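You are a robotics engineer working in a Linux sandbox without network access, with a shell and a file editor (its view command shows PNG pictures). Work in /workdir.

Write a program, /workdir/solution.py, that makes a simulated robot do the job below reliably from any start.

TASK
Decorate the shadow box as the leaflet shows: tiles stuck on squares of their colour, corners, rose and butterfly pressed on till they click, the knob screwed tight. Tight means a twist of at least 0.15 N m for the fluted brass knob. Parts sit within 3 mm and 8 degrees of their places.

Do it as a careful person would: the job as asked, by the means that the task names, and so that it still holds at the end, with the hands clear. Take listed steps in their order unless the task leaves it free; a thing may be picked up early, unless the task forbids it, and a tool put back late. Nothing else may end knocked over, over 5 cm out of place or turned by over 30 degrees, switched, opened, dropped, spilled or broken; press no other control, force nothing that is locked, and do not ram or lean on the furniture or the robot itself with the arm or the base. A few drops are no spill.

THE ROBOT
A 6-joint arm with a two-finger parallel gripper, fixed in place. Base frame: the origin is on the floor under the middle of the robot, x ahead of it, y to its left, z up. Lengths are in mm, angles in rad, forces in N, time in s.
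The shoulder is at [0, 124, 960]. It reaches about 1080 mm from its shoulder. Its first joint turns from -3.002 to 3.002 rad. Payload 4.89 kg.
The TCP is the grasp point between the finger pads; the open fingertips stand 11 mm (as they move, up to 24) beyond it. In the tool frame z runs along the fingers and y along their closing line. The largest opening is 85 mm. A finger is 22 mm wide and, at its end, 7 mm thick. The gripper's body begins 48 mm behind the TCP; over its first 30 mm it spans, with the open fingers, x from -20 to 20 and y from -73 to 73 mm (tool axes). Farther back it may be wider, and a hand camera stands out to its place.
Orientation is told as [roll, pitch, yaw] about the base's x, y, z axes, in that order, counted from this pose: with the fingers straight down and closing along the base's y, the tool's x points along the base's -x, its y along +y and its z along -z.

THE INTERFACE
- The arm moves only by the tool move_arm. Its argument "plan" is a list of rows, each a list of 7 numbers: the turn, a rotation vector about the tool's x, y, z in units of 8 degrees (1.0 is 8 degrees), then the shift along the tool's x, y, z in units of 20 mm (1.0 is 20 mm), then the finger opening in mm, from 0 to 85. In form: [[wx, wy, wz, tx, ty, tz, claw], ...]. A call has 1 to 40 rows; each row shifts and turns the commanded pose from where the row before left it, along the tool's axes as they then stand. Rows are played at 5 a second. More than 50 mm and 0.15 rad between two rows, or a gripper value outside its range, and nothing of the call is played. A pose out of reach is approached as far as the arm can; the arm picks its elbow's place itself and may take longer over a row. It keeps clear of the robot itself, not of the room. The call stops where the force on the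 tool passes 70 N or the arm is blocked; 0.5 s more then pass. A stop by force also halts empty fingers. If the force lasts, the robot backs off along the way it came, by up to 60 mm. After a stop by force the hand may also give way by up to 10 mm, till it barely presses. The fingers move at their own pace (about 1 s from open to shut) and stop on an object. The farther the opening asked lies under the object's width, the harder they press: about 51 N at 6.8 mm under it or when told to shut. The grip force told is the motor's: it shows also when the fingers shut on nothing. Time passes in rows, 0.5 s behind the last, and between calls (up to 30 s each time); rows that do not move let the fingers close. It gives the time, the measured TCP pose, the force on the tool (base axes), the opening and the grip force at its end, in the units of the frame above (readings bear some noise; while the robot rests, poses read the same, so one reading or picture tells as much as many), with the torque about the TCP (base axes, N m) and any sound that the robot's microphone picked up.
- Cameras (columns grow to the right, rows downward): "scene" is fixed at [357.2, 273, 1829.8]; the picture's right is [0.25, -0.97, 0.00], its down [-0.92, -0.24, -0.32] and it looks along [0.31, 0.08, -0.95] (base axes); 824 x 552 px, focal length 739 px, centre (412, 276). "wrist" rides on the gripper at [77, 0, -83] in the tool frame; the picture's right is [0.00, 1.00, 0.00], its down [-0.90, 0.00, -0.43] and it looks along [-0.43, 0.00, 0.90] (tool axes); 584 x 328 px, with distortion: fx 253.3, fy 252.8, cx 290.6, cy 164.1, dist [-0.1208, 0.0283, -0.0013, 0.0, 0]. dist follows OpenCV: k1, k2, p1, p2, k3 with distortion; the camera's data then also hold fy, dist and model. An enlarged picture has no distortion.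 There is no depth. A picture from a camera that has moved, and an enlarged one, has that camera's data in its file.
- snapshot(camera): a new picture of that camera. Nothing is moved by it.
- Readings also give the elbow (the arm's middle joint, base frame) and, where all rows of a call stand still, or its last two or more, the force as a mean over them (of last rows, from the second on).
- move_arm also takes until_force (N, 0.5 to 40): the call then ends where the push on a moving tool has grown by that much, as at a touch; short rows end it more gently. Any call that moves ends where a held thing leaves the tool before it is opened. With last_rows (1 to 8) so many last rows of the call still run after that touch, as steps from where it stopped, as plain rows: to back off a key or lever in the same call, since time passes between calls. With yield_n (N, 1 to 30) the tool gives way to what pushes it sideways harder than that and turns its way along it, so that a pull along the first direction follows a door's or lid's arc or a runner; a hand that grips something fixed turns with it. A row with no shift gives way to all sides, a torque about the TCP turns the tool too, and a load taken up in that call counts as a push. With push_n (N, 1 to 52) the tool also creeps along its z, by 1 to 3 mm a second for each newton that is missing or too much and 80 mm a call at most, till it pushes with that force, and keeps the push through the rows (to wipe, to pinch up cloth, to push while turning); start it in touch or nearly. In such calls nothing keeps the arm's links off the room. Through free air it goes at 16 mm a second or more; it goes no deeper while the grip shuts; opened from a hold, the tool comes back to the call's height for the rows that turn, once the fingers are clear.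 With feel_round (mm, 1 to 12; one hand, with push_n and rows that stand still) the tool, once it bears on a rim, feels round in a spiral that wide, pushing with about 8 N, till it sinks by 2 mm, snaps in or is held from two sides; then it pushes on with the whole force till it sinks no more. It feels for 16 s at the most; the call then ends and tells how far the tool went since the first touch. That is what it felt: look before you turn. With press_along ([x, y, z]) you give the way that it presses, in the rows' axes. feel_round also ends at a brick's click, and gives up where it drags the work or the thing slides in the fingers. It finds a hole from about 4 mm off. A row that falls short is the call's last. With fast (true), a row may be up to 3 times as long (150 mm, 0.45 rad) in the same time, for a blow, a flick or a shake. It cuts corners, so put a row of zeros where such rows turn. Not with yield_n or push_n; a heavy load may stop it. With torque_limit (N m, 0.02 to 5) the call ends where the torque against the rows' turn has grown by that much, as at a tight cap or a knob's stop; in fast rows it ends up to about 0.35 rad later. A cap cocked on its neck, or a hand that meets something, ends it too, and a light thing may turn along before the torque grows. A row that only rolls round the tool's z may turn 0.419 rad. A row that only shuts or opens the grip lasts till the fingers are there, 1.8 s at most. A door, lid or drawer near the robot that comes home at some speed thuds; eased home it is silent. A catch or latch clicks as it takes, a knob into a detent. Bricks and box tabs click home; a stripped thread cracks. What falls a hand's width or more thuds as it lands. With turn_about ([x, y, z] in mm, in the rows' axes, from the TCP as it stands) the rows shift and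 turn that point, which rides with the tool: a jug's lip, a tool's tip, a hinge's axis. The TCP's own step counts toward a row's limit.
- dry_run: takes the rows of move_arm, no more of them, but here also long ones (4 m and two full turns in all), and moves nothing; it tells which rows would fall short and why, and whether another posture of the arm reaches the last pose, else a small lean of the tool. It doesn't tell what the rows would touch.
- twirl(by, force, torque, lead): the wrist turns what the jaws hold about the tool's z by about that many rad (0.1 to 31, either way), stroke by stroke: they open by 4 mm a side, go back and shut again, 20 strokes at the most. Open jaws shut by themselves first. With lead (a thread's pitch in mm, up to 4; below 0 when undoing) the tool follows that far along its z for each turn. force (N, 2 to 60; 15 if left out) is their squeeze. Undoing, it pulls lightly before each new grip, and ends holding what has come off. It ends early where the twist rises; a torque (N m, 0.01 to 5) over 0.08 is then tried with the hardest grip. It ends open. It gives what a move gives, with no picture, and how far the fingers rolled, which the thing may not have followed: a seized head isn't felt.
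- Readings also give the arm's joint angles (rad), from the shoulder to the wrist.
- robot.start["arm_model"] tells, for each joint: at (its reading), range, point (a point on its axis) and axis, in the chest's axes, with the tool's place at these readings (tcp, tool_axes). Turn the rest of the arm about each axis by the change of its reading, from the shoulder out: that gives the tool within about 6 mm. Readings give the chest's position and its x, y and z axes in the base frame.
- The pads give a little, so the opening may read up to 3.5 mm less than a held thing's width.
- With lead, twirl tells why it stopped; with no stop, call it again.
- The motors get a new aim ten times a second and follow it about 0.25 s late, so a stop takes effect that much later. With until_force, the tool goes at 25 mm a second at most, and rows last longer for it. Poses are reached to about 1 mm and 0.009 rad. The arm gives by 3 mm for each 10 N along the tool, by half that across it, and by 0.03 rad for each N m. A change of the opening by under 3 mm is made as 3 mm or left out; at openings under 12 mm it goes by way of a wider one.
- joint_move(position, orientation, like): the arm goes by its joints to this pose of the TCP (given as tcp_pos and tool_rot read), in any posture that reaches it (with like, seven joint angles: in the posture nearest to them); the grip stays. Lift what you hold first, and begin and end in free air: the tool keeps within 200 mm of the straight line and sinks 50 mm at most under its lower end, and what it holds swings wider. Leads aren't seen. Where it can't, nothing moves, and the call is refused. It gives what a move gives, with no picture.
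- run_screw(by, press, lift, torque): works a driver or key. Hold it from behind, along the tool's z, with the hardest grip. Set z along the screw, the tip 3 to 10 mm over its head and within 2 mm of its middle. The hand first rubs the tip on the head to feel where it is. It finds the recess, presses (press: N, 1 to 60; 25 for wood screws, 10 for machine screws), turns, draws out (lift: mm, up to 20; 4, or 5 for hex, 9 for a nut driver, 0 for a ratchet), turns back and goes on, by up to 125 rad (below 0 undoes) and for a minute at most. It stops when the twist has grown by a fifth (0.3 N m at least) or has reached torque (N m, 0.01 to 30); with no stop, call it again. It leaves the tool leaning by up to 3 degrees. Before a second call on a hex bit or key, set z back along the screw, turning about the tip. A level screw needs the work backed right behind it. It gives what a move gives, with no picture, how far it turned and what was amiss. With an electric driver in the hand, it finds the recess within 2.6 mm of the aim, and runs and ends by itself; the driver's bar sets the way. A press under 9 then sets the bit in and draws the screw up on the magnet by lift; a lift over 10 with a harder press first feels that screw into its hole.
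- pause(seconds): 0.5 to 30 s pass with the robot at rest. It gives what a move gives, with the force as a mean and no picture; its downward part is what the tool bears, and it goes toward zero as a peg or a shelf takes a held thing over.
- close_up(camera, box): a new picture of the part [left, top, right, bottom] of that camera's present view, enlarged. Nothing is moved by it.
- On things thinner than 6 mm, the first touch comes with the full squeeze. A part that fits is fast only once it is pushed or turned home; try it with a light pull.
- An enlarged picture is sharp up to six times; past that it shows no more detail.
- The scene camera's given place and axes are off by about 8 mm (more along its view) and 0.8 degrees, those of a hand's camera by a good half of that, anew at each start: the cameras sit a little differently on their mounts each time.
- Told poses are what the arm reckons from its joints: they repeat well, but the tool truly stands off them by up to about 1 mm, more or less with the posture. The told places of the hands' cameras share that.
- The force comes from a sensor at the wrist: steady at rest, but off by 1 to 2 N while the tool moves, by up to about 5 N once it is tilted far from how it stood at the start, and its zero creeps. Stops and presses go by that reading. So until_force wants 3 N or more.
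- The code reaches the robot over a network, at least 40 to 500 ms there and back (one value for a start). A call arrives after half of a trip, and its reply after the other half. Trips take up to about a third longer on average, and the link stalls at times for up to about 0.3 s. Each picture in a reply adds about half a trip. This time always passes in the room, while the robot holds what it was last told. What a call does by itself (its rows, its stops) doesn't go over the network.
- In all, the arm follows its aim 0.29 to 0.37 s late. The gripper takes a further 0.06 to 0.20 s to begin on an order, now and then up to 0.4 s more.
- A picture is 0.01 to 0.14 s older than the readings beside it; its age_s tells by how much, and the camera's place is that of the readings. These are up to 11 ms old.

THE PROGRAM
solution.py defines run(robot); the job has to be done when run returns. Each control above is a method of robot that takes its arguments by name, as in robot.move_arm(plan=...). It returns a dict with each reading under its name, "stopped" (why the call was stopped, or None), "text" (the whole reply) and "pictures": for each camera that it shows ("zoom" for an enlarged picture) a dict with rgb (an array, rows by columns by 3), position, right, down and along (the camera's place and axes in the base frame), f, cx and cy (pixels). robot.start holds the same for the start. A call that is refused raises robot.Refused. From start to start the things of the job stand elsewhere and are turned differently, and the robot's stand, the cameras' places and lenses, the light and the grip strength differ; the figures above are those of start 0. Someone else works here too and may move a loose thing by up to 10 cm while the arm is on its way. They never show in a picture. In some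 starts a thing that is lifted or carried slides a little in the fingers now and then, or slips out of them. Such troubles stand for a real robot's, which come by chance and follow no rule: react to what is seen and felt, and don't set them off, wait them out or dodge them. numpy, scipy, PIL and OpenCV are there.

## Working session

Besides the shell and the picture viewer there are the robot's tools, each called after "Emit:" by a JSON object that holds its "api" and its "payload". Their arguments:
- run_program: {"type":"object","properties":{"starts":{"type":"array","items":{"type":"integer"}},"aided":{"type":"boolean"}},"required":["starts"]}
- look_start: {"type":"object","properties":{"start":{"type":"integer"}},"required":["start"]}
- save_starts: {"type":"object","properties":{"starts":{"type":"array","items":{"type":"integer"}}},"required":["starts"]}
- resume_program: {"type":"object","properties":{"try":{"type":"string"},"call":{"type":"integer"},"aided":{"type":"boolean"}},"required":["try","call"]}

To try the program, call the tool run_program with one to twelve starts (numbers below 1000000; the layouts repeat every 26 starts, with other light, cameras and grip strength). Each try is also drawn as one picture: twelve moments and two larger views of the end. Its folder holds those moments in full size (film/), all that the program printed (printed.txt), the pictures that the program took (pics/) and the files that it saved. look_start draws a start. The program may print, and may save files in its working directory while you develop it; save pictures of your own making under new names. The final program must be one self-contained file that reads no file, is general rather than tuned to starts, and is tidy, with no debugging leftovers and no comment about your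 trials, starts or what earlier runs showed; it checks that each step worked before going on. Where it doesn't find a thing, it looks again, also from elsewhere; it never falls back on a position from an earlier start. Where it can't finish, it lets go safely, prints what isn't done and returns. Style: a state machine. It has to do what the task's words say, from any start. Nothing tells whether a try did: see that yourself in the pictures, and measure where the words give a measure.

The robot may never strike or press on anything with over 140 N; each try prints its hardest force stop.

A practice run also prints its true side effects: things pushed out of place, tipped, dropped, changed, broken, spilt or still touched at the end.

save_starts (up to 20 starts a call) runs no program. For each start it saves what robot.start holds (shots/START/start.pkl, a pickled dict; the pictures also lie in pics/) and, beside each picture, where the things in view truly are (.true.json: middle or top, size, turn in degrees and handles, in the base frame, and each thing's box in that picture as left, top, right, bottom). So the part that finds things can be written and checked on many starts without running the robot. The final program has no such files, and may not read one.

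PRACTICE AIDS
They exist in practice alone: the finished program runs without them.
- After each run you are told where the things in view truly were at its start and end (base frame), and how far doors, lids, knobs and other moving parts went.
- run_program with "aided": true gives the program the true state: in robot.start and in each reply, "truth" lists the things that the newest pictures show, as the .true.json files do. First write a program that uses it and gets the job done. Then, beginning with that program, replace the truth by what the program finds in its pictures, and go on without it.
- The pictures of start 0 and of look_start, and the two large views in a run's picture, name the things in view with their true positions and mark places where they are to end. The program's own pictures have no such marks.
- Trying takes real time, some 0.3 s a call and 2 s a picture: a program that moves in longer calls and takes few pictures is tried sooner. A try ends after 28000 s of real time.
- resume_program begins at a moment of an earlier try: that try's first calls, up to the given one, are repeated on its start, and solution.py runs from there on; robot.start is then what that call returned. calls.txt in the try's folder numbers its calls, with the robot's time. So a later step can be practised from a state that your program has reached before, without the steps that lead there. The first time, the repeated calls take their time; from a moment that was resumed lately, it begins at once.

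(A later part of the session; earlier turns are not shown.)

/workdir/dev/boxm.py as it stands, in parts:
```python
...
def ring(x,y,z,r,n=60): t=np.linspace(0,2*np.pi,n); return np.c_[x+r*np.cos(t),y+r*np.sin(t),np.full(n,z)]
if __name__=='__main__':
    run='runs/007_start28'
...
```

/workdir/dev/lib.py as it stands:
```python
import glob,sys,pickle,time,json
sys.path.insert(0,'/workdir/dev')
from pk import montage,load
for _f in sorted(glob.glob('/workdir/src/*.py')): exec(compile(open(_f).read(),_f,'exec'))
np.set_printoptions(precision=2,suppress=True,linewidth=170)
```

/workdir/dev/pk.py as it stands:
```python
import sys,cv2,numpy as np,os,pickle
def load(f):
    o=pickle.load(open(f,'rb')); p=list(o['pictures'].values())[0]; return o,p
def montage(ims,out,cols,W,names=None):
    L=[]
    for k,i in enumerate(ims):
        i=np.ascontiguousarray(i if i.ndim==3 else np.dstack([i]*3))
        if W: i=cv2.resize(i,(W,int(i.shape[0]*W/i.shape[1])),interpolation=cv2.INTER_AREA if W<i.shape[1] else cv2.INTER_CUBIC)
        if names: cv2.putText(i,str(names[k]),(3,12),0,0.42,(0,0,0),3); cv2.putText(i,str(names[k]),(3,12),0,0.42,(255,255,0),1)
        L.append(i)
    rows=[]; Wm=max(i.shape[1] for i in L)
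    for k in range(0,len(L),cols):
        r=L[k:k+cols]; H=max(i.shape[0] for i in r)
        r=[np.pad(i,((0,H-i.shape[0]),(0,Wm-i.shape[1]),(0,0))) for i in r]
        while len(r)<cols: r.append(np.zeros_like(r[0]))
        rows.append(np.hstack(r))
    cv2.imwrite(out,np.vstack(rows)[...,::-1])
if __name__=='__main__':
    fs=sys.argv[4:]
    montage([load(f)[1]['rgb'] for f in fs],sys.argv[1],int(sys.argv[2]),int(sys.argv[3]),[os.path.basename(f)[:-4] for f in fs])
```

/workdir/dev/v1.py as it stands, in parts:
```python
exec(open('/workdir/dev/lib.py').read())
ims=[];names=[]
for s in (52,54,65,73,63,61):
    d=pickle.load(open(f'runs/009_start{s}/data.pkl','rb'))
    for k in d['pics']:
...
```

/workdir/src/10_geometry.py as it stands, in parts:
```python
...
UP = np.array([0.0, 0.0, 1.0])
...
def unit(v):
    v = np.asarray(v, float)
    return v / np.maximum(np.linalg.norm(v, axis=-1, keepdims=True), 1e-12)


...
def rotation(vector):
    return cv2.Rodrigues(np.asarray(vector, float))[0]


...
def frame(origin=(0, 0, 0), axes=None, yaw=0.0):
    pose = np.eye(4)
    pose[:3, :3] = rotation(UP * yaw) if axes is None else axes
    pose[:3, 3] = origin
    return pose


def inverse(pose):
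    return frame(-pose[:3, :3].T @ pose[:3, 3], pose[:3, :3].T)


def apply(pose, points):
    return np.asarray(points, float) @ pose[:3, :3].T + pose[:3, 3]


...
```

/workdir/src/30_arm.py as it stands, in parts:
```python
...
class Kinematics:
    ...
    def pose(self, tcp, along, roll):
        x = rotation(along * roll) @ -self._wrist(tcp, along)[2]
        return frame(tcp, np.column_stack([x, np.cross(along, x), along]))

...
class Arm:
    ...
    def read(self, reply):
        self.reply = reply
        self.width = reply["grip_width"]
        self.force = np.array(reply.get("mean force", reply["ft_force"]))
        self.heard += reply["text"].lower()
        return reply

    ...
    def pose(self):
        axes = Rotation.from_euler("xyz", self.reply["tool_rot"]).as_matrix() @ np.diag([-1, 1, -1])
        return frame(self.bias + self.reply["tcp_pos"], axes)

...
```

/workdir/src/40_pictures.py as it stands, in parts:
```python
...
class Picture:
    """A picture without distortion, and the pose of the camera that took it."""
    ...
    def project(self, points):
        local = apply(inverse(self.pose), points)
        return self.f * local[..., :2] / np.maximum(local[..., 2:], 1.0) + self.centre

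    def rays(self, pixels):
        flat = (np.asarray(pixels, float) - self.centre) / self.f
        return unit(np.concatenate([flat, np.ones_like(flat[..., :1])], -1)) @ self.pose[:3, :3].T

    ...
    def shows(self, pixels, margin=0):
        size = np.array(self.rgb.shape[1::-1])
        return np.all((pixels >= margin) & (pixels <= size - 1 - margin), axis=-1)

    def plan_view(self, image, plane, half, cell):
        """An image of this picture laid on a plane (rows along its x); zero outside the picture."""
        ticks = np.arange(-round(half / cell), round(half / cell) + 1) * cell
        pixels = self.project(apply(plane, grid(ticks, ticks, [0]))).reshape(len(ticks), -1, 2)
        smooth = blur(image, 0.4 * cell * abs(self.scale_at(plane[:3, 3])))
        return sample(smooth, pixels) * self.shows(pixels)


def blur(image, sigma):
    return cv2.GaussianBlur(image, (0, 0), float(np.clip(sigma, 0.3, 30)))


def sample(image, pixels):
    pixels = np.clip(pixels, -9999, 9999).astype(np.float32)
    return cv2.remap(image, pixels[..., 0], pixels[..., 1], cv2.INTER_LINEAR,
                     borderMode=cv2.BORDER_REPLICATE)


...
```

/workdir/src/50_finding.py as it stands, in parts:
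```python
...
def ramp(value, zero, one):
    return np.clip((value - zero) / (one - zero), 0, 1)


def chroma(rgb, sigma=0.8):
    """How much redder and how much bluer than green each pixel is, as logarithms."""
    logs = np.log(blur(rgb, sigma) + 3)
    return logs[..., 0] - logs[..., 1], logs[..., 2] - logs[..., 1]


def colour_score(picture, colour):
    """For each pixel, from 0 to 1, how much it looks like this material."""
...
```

View /workdir/tmp/a.png

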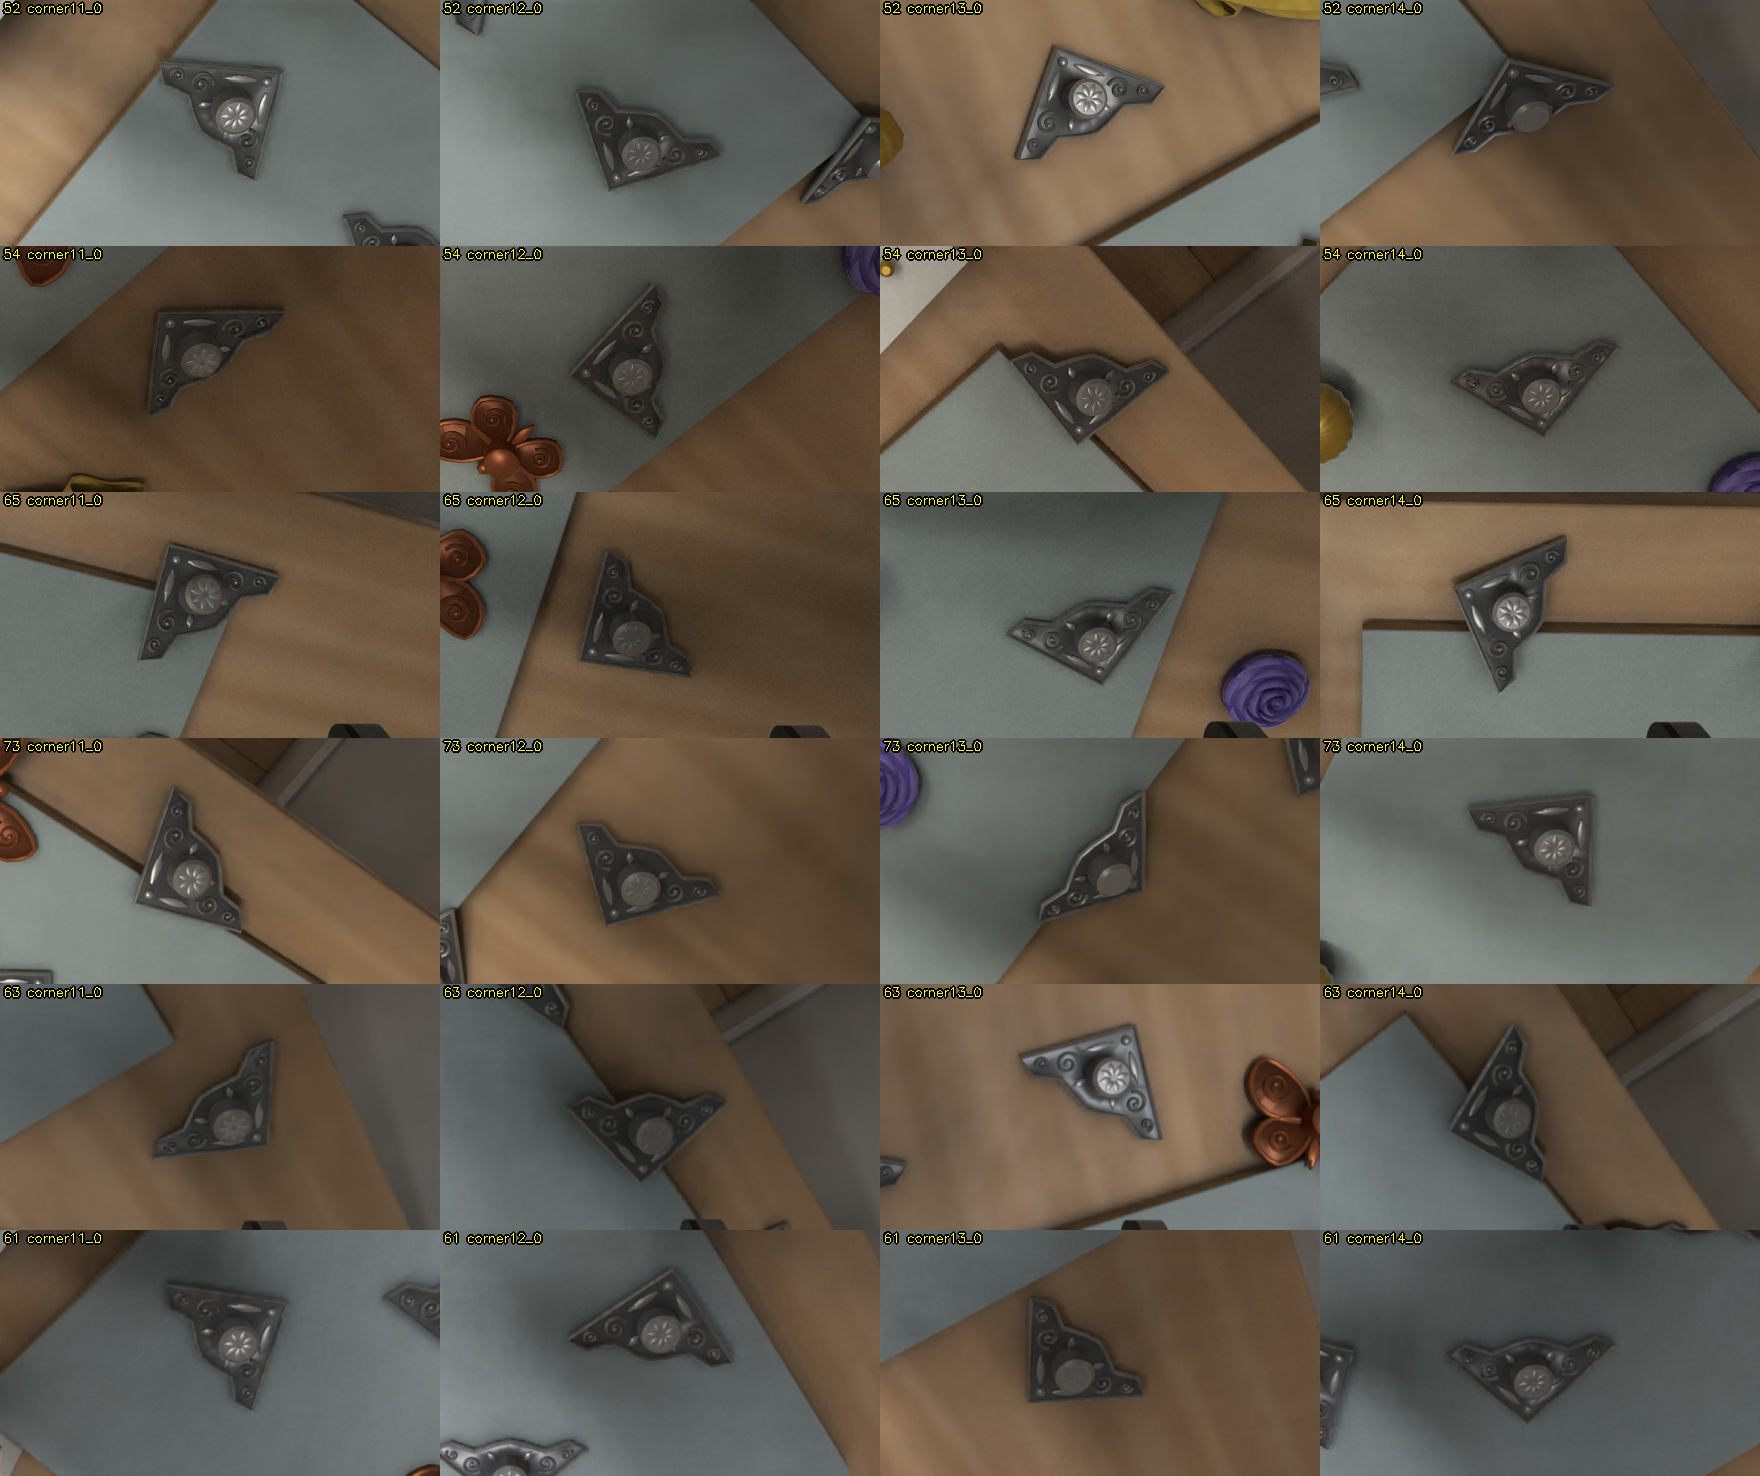

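```bash
cd /workdir && cat > dev/v2.py <<'E'
exec(open('/workdir/dev/lib.py').read())
def D(s): return pickle.load(open(f'runs/009_start{s}/data.pkl','rb'))
def plan(p,pl,half,cell,gain=1.0,step=5):
    im=np.dstack([p.plan_view(np.ascontiguousarray(p.rgb[...,c]),pl,half,cell) for c in range(3)])
    im=np.uint8(np.clip(im*gain,0,255)).transpose(1,0,2)[::-1].copy()
    n=im.shape[0]//2; o=im.copy()
    for t in range(-(half//step)*step,half+1,step):
        k=int(round(n+t/cell)); cv2.line(o,(k,0),(k,2*n),(0,255,255) if t else (255,0,0),1); cv2.line(o,(0,k),(2*n,k),(0,255,255) if t else (255,0,0),1)
    im=cv2.addWeighted(im,0.75,o,0.25,0)
    for t in range(-(half//step)*step,half+1,step):
        k=int(round(n+t/cell)); cv2.putText(im,str(t),(k-6,2*n-4),0,0.35,(255,255,0),1); cv2.putText(im,str(-t),(0,k+4),0,0.35,(255,255,0),1)
    return im
if __name__=='__main__':
    d=D(61); ims=[]
    for z in (740.5,750):
      for k in (0,1):
        p=Picture(d['pics'][f'corner12_{k}'],d['C']); ims.append(plan(p,frame([439,727,z]),28,0.08,1.9)); print(p.pose[:3,3]-[439,727,z])
    montage(ims,'tmp/a.png',2,0)
E
python dev/v2.py
```

```text
[ -12.01 -112.36  222.73]
[-107.31  -40.16  223.63]
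[ -12.01 -112.36  213.23]
[-107.31  -40.16  214.13]
```

View /workdir/tmp/a.png

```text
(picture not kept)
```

```bash
cd /workdir && cat > dev/v3.py <<'E'
__name__='x'
exec(open('/workdir/dev/v2.py').read())
d=D(65); ims=[]
t=[t for t in d['start']['truth'] if 'trim' in t['name']][0]; print(t)
for k in (0,1):
    p=Picture(d['pics'][f'trim_{k}'],d['C']); pl=frame(t['centre'][:2]+[744],yaw=np.radians(t['yaw']))
    im=plan(p,pl,66,0.09,1.7); n=im.shape[0]//2; ims.append(np.vstack([im[n-245:n+245],im[-16:]])); print(apply(inverse(pl),p.pose[:3,3]))
montage(ims,'tmp/a.png',1,0)
E
python dev/v3.py
```

```text
{'name': 'brass keyhole trim', 'centre': [758.0, 130.0, 742.0], 'size': [124.0, 34.0, 8.0], 'yaw': 40.0, 'tilt': 0, 'foot_top_z': [738.0, 746.0]}
[-113.31   16.65  271.99]
[-35.13 108.88 271.29]
```

View /workdir/tmp/a.png

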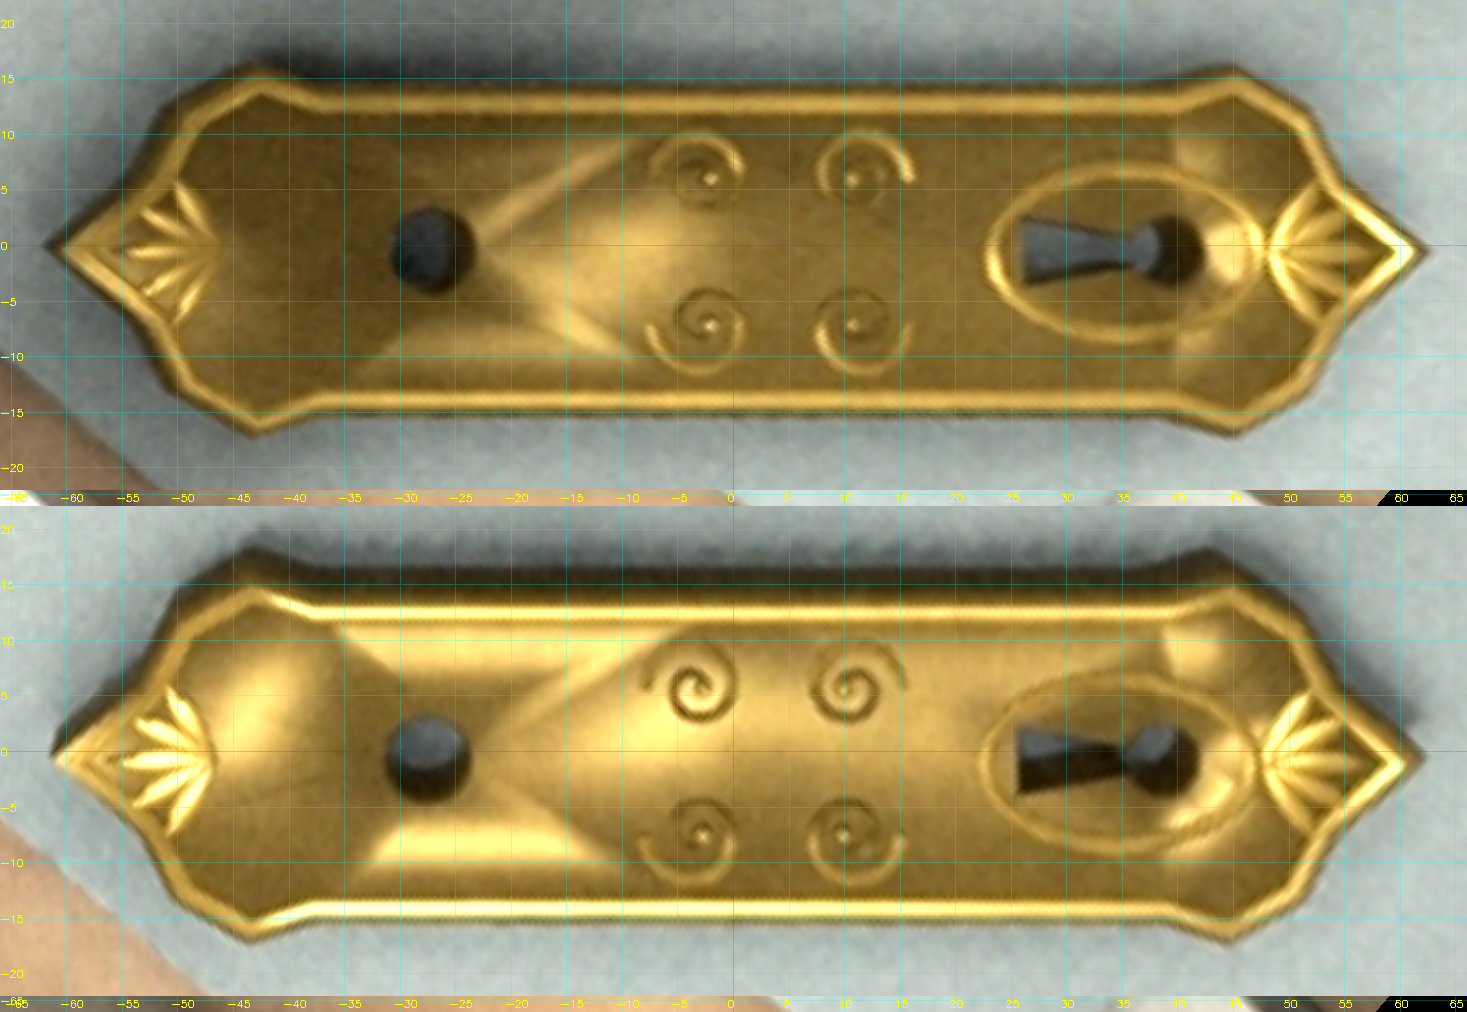

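```bash
cd /workdir && cat > dev/v3.py <<'E'
__name__='x'
exec(open('/workdir/dev/v2.py').read())
d=D(52); ims=[]
P=d['pics']['copper_0']['aim']; print(P)
ps=[Picture(d['pics'][f'copper_{k}'],d['C']) for k in (0,1)]
pl=frame([P[0],P[1],740.5]); m=np.minimum(*[p.plan_view(colour_score(p,'copper'),pl,45,0.2) for p in ps])>0.5
lab,n=ndimage.label(m); m=ndimage.binary_fill_holes(lab==lab[225,225]); pts=np.argwhere(m)*0.2-45; c=pts.mean(0); w,v=np.linalg.eigh(np.cov(pts.T)); yaw=np.arctan2(v[1,1],v[0,1]); print(c,np.degrees(yaw))
for z in (740.5,749):
  for p in ps:
    pl=frame([P[0]+c[0],P[1]+c[1],z],yaw=yaw); ims.append(plan(p,pl,35,0.09,1.6)); print(apply(inverse(pl),p.pose[:3,3]))
    ims[-1]=np.vstack([ims[-1][90:-90],ims[-1][-16:]])
montage(ims,'tmp/a.png',2,0)
E
python dev/v3.py; ls runs/005_start0 runs/007_start26 | tr '\n' ' '; grep -h -A12 -E 'rose|butterfly|knob' shots/*/pics/*.true.json | tr -d ' \n' | grep -oE '"name":"[a-z]*(rose|butterfly|knob)","centre":[^}]{0,100}' | head -20
```

```text
[737.2  659.99 740.  ]
[-10.18   6.8 ] 151.05153707847944
[-16.93 134.5  207.42]
[ 91.7   84.19 208.32]
[-16.93 134.5  198.92]
[ 91.7   84.19 199.82]
runs/005_start0: but0.pkl but1.pkl but2.pkl calls.txt cor0.pkl cor1.pkl cor2.pkl cpin0.pkl cpin2.pkl film film.png knob0.pkl knob1.pkl knob2.pkl pics pin0.pkl pin2.pkl post0.pkl post2.pkl post20.pkl post22.pkl printed.txt rose0.pkl rose1.pkl rose2.pkl solution.py stud0.pkl stud2.pkl tile0.pkl tile2.pkl trim0.pkl trim1.pkl trim2.pkl  runs/007_start26: c0_0.pkl c0_1.pkl c0_2.pkl c1_0.pkl c1_1.pkl c1_2.pkl c2_0.pkl c2_1.pkl c2_2.pkl c3_0.pkl c3_1.pkl c3_2.pkl cal00.pkl cal01.pkl cal02.pkl cal03.pkl cal04.pkl cal05.pkl cal06.pkl cal07.pkl cal08.pkl cal09.pkl cal10.pkl cal11.pkl cal12.pkl calls.txt f22.pkl f85.pkl film film.png pics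 pin_0.pkl pin_1.pkl pin_2.pkl post2_0.pkl post2_1.pkl post2_2.pkl post_0.pkl post_1.pkl post_2.pkl printed.txt solution.py stud_0.pkl stud_1.pkl stud_2.pkl "name":"flutedbrassknob","centre":[194.0,794.0,746.0],"size":[30.0,29.0,31.0],"yaw":-48.0,"tilt":0,"foot_top_z":[730.0,761.0]
"name":"flutedbrassknob","centre":[194.0,794.0,746.0],"size":[30.0,29.0,31.0],"yaw":-48.0,"tilt":0,"foot_top_z":[730.0,761.0],"box":[5
```

View /workdir/tmp/a.png

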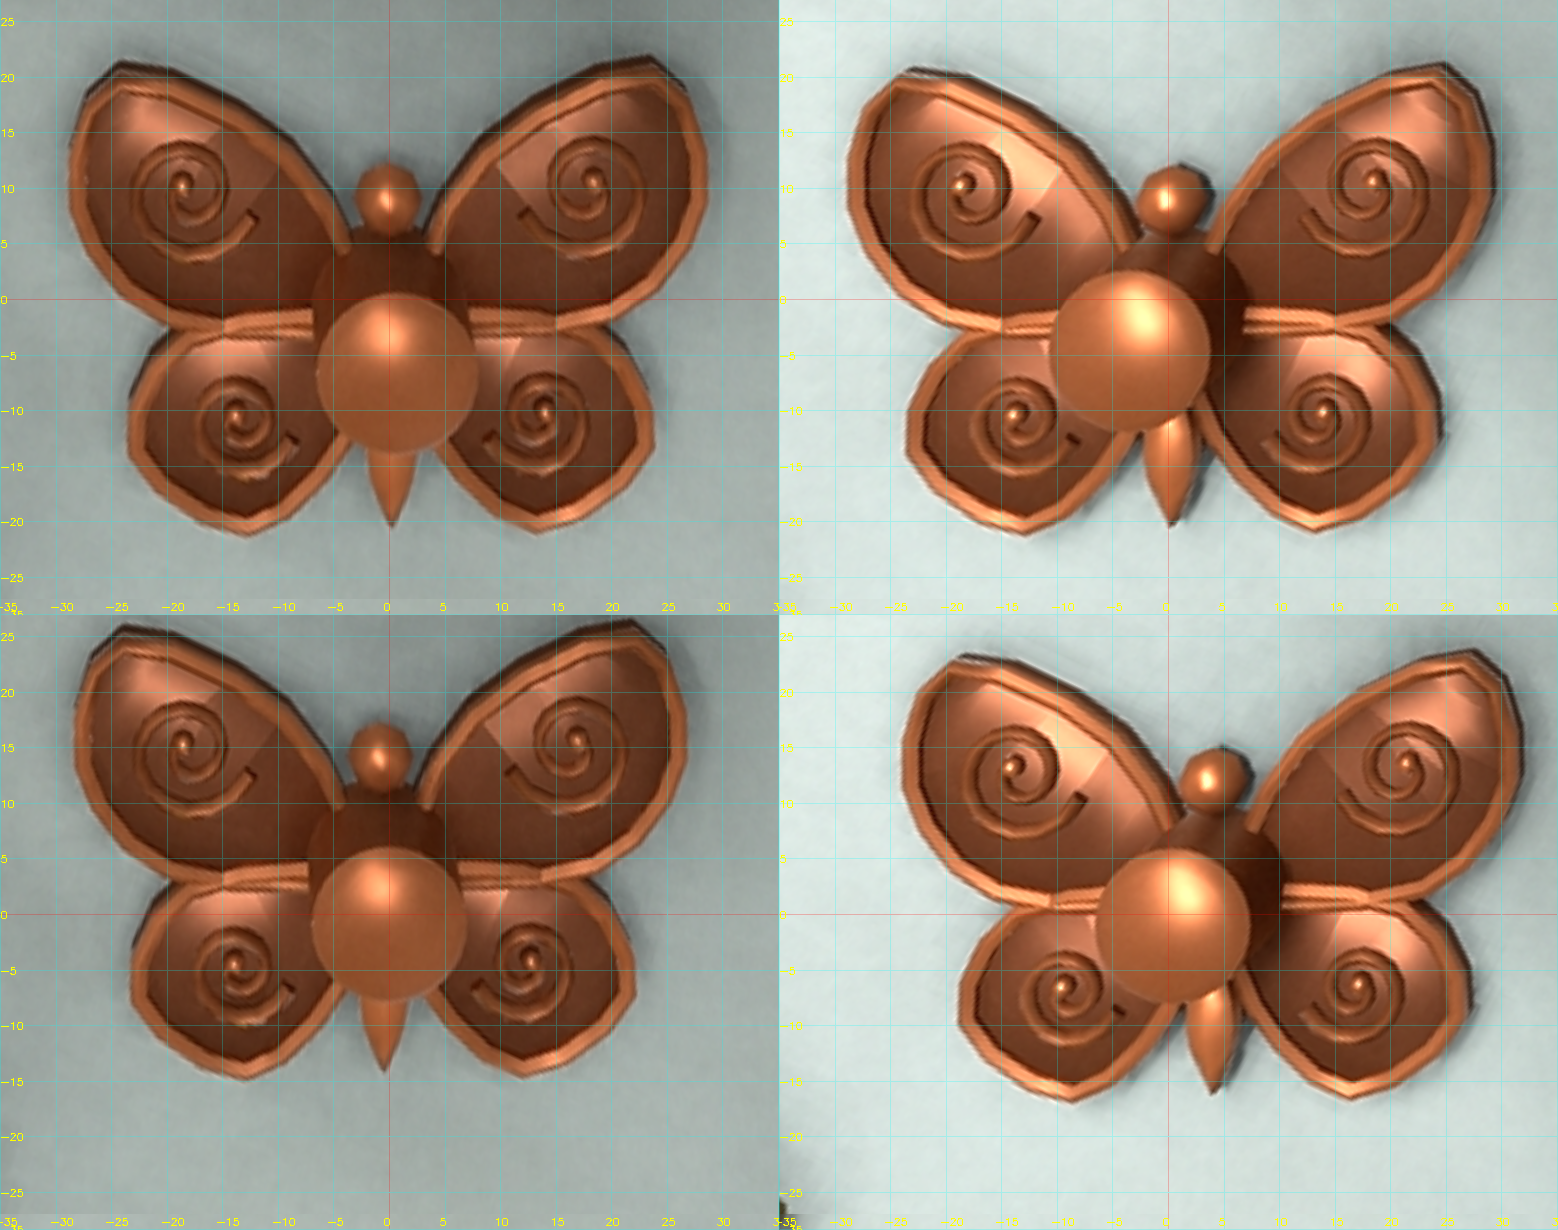

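```bash
cd /workdir && cat > dev/v3.py <<'E'
__name__='x'
exec(open('/workdir/dev/v2.py').read())
d=D(52); ims=[]
def facing(p,P,roll):
    z=unit(p.pose[:3,3]-P); x=unit(np.cross(UP,z)); x=rotation(z*roll)@x; return frame(P,np.column_stack([x,np.cross(z,x),z]))
def tri(ps,col):
    A=np.zeros((3,3));b=np.zeros(3)
    for p in ps:
        m=colour_score(p,col)>0.5; lab,n=ndimage.label(m); k=lab[163,292] or np.argmax(np.bincount(lab.ravel())[1:])+1; c=np.argwhere(ndimage.binary_fill_holes(lab==k)).mean(0)[::-1]
        r=p.rays(c); M=np.eye(3)-np.outer(r,r); A+=M; b+=M@p.pose[:3,3]
    return np.linalg.solve(A,b)
ps=[Picture(d['pics'][f'brass_{k}'],d['C']) for k in (0,1)]; P=tri(ps,'brass'); print(P)
for p in ps: ims.append(plan(p,facing(p,P,0),22,0.085,1.5)); print(unit(p.pose[:3,3]-P))
d=D(63)
ps=[Picture(d['pics'][f'purple_{k}'],d['C']) for k in (0,1)]; P=tri(ps,'purple'); print(P)
for p in ps[:1]: ims.append(plan(p,facing(p,P,0),22,0.085,1.9)); print(unit(p.pose[:3,3]-P))
for n in ('knob1','rose1','rose2','but2','tile2','post2'):
    im=load(f'runs/005_start0/{n}.pkl')[1]['rgb']; ims.append(cv2.resize(im,(519,int(519*im.shape[0]/im.shape[1]))))
montage(ims,'tmp/a.png',3,0)
E
python dev/v3.py
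```

```text
[658.87 809.52 746.46]
[-0.26  0.16  0.95]
[ 0.16 -0.03  0.99]
[619.94 780.94 743.19]
[-0.18 -0.55  0.81]
```

View /workdir/tmp/a.png

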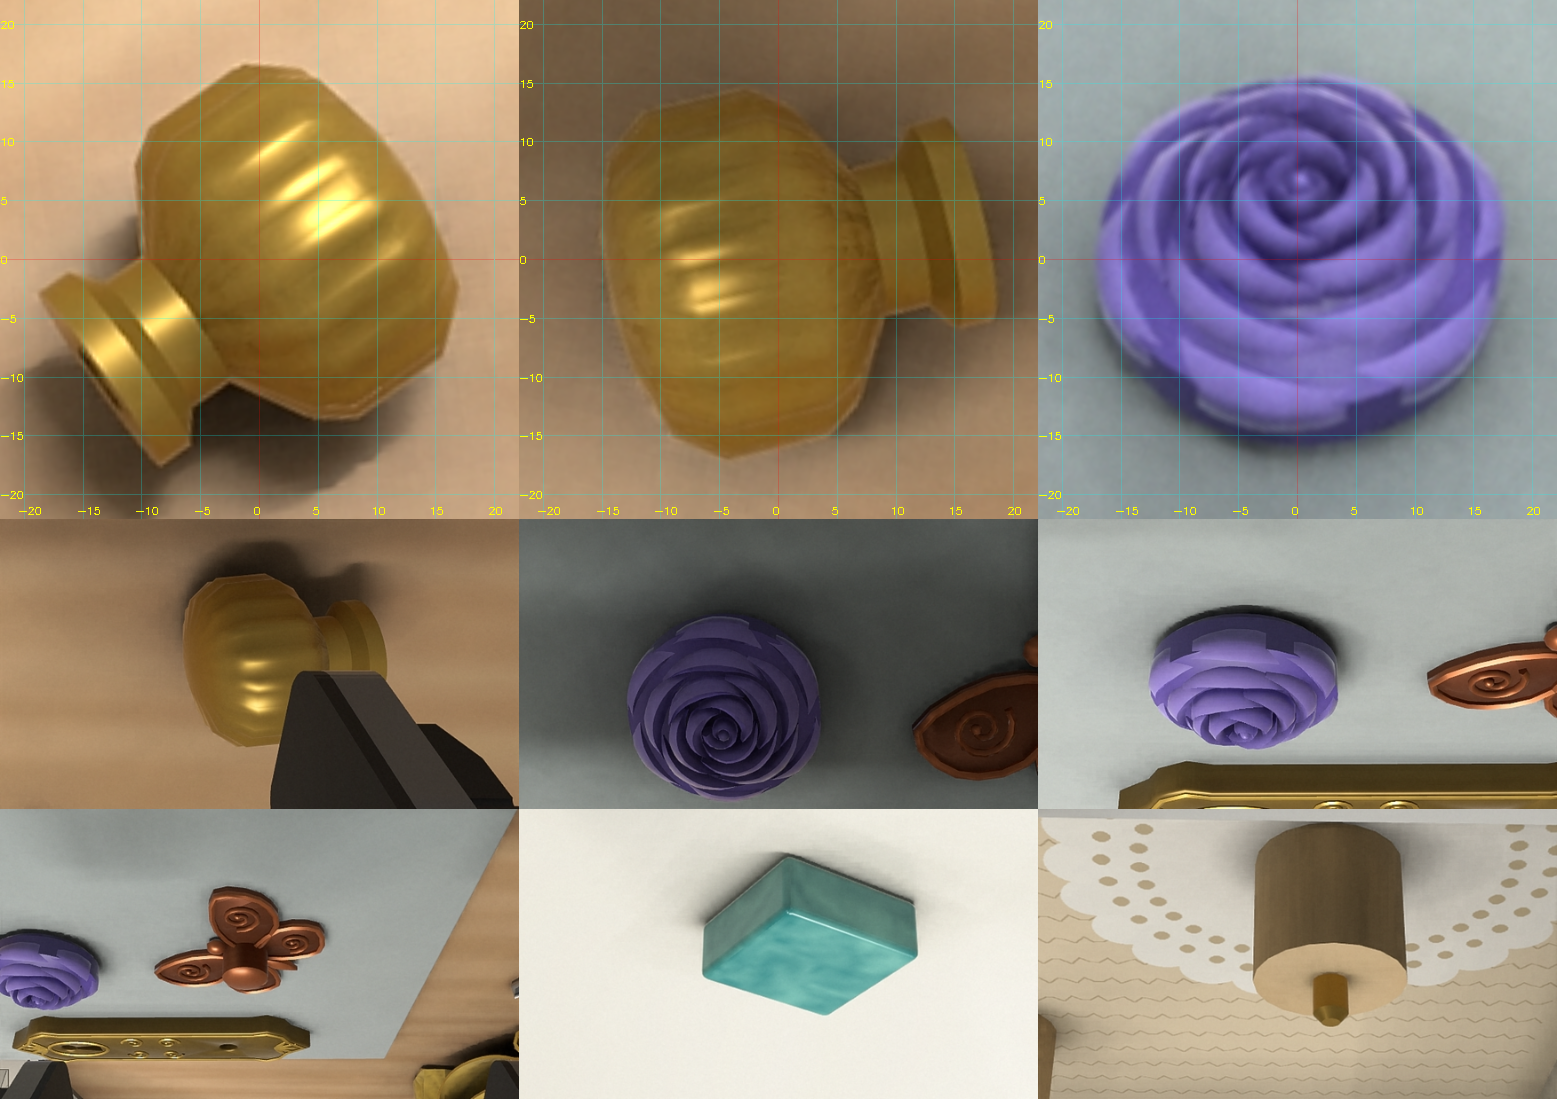

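```bash
cd /workdir && cat >> dev/lib.py <<'E'
def D(s): return pickle.load(open(glob.glob(f'/workdir/runs/00[89]_start{s}/data.pkl')[0],'rb'))
def white_of(d):
    p=Picture(d['pics'].get('cal0_0') or d['pics']['cal0'],d['C']); pts=np.array([(a*sx,b*sy,0) for a,b in ((90,90),(95,118),(118,95)) for sx in(1,-1) for sy in (1,-1)])
    px=p.project(apply(d['B'],pts)); c=np.median(sample(blur(p.rgb,2),px[p.shows(px)][None])[0],0); return c/c[1]
E
cat > dev/v3.py <<'E'
exec(open('/workdir/dev/lib.py').read())
ims=[];names=[]
for s,k2 in ((54,'corner14_0'),(63,'corner12_0'),(61,'corner14_0'),(65,'corner11_1')):
    d=D(s); w=white_of(d); print(w)
    for k in ('left_0',k2):
        p=Picture(d['pics'][k],d['C'],w); u,v=chroma(p.rgb,1.0)
        ims+=[np.uint8(np.clip(p.rgb,0,255)),np.uint8(255*ramp(u+v,-0.2,0.15))]; names+=[s,k]
montage(ims,'tmp/a.png',4,460,names)
E
python dev/v3.py
```

```text
[1.04 1.   0.93]
[0.99 1.   1.  ]
[1.   1.   0.99]
[1.   1.   0.96]
```

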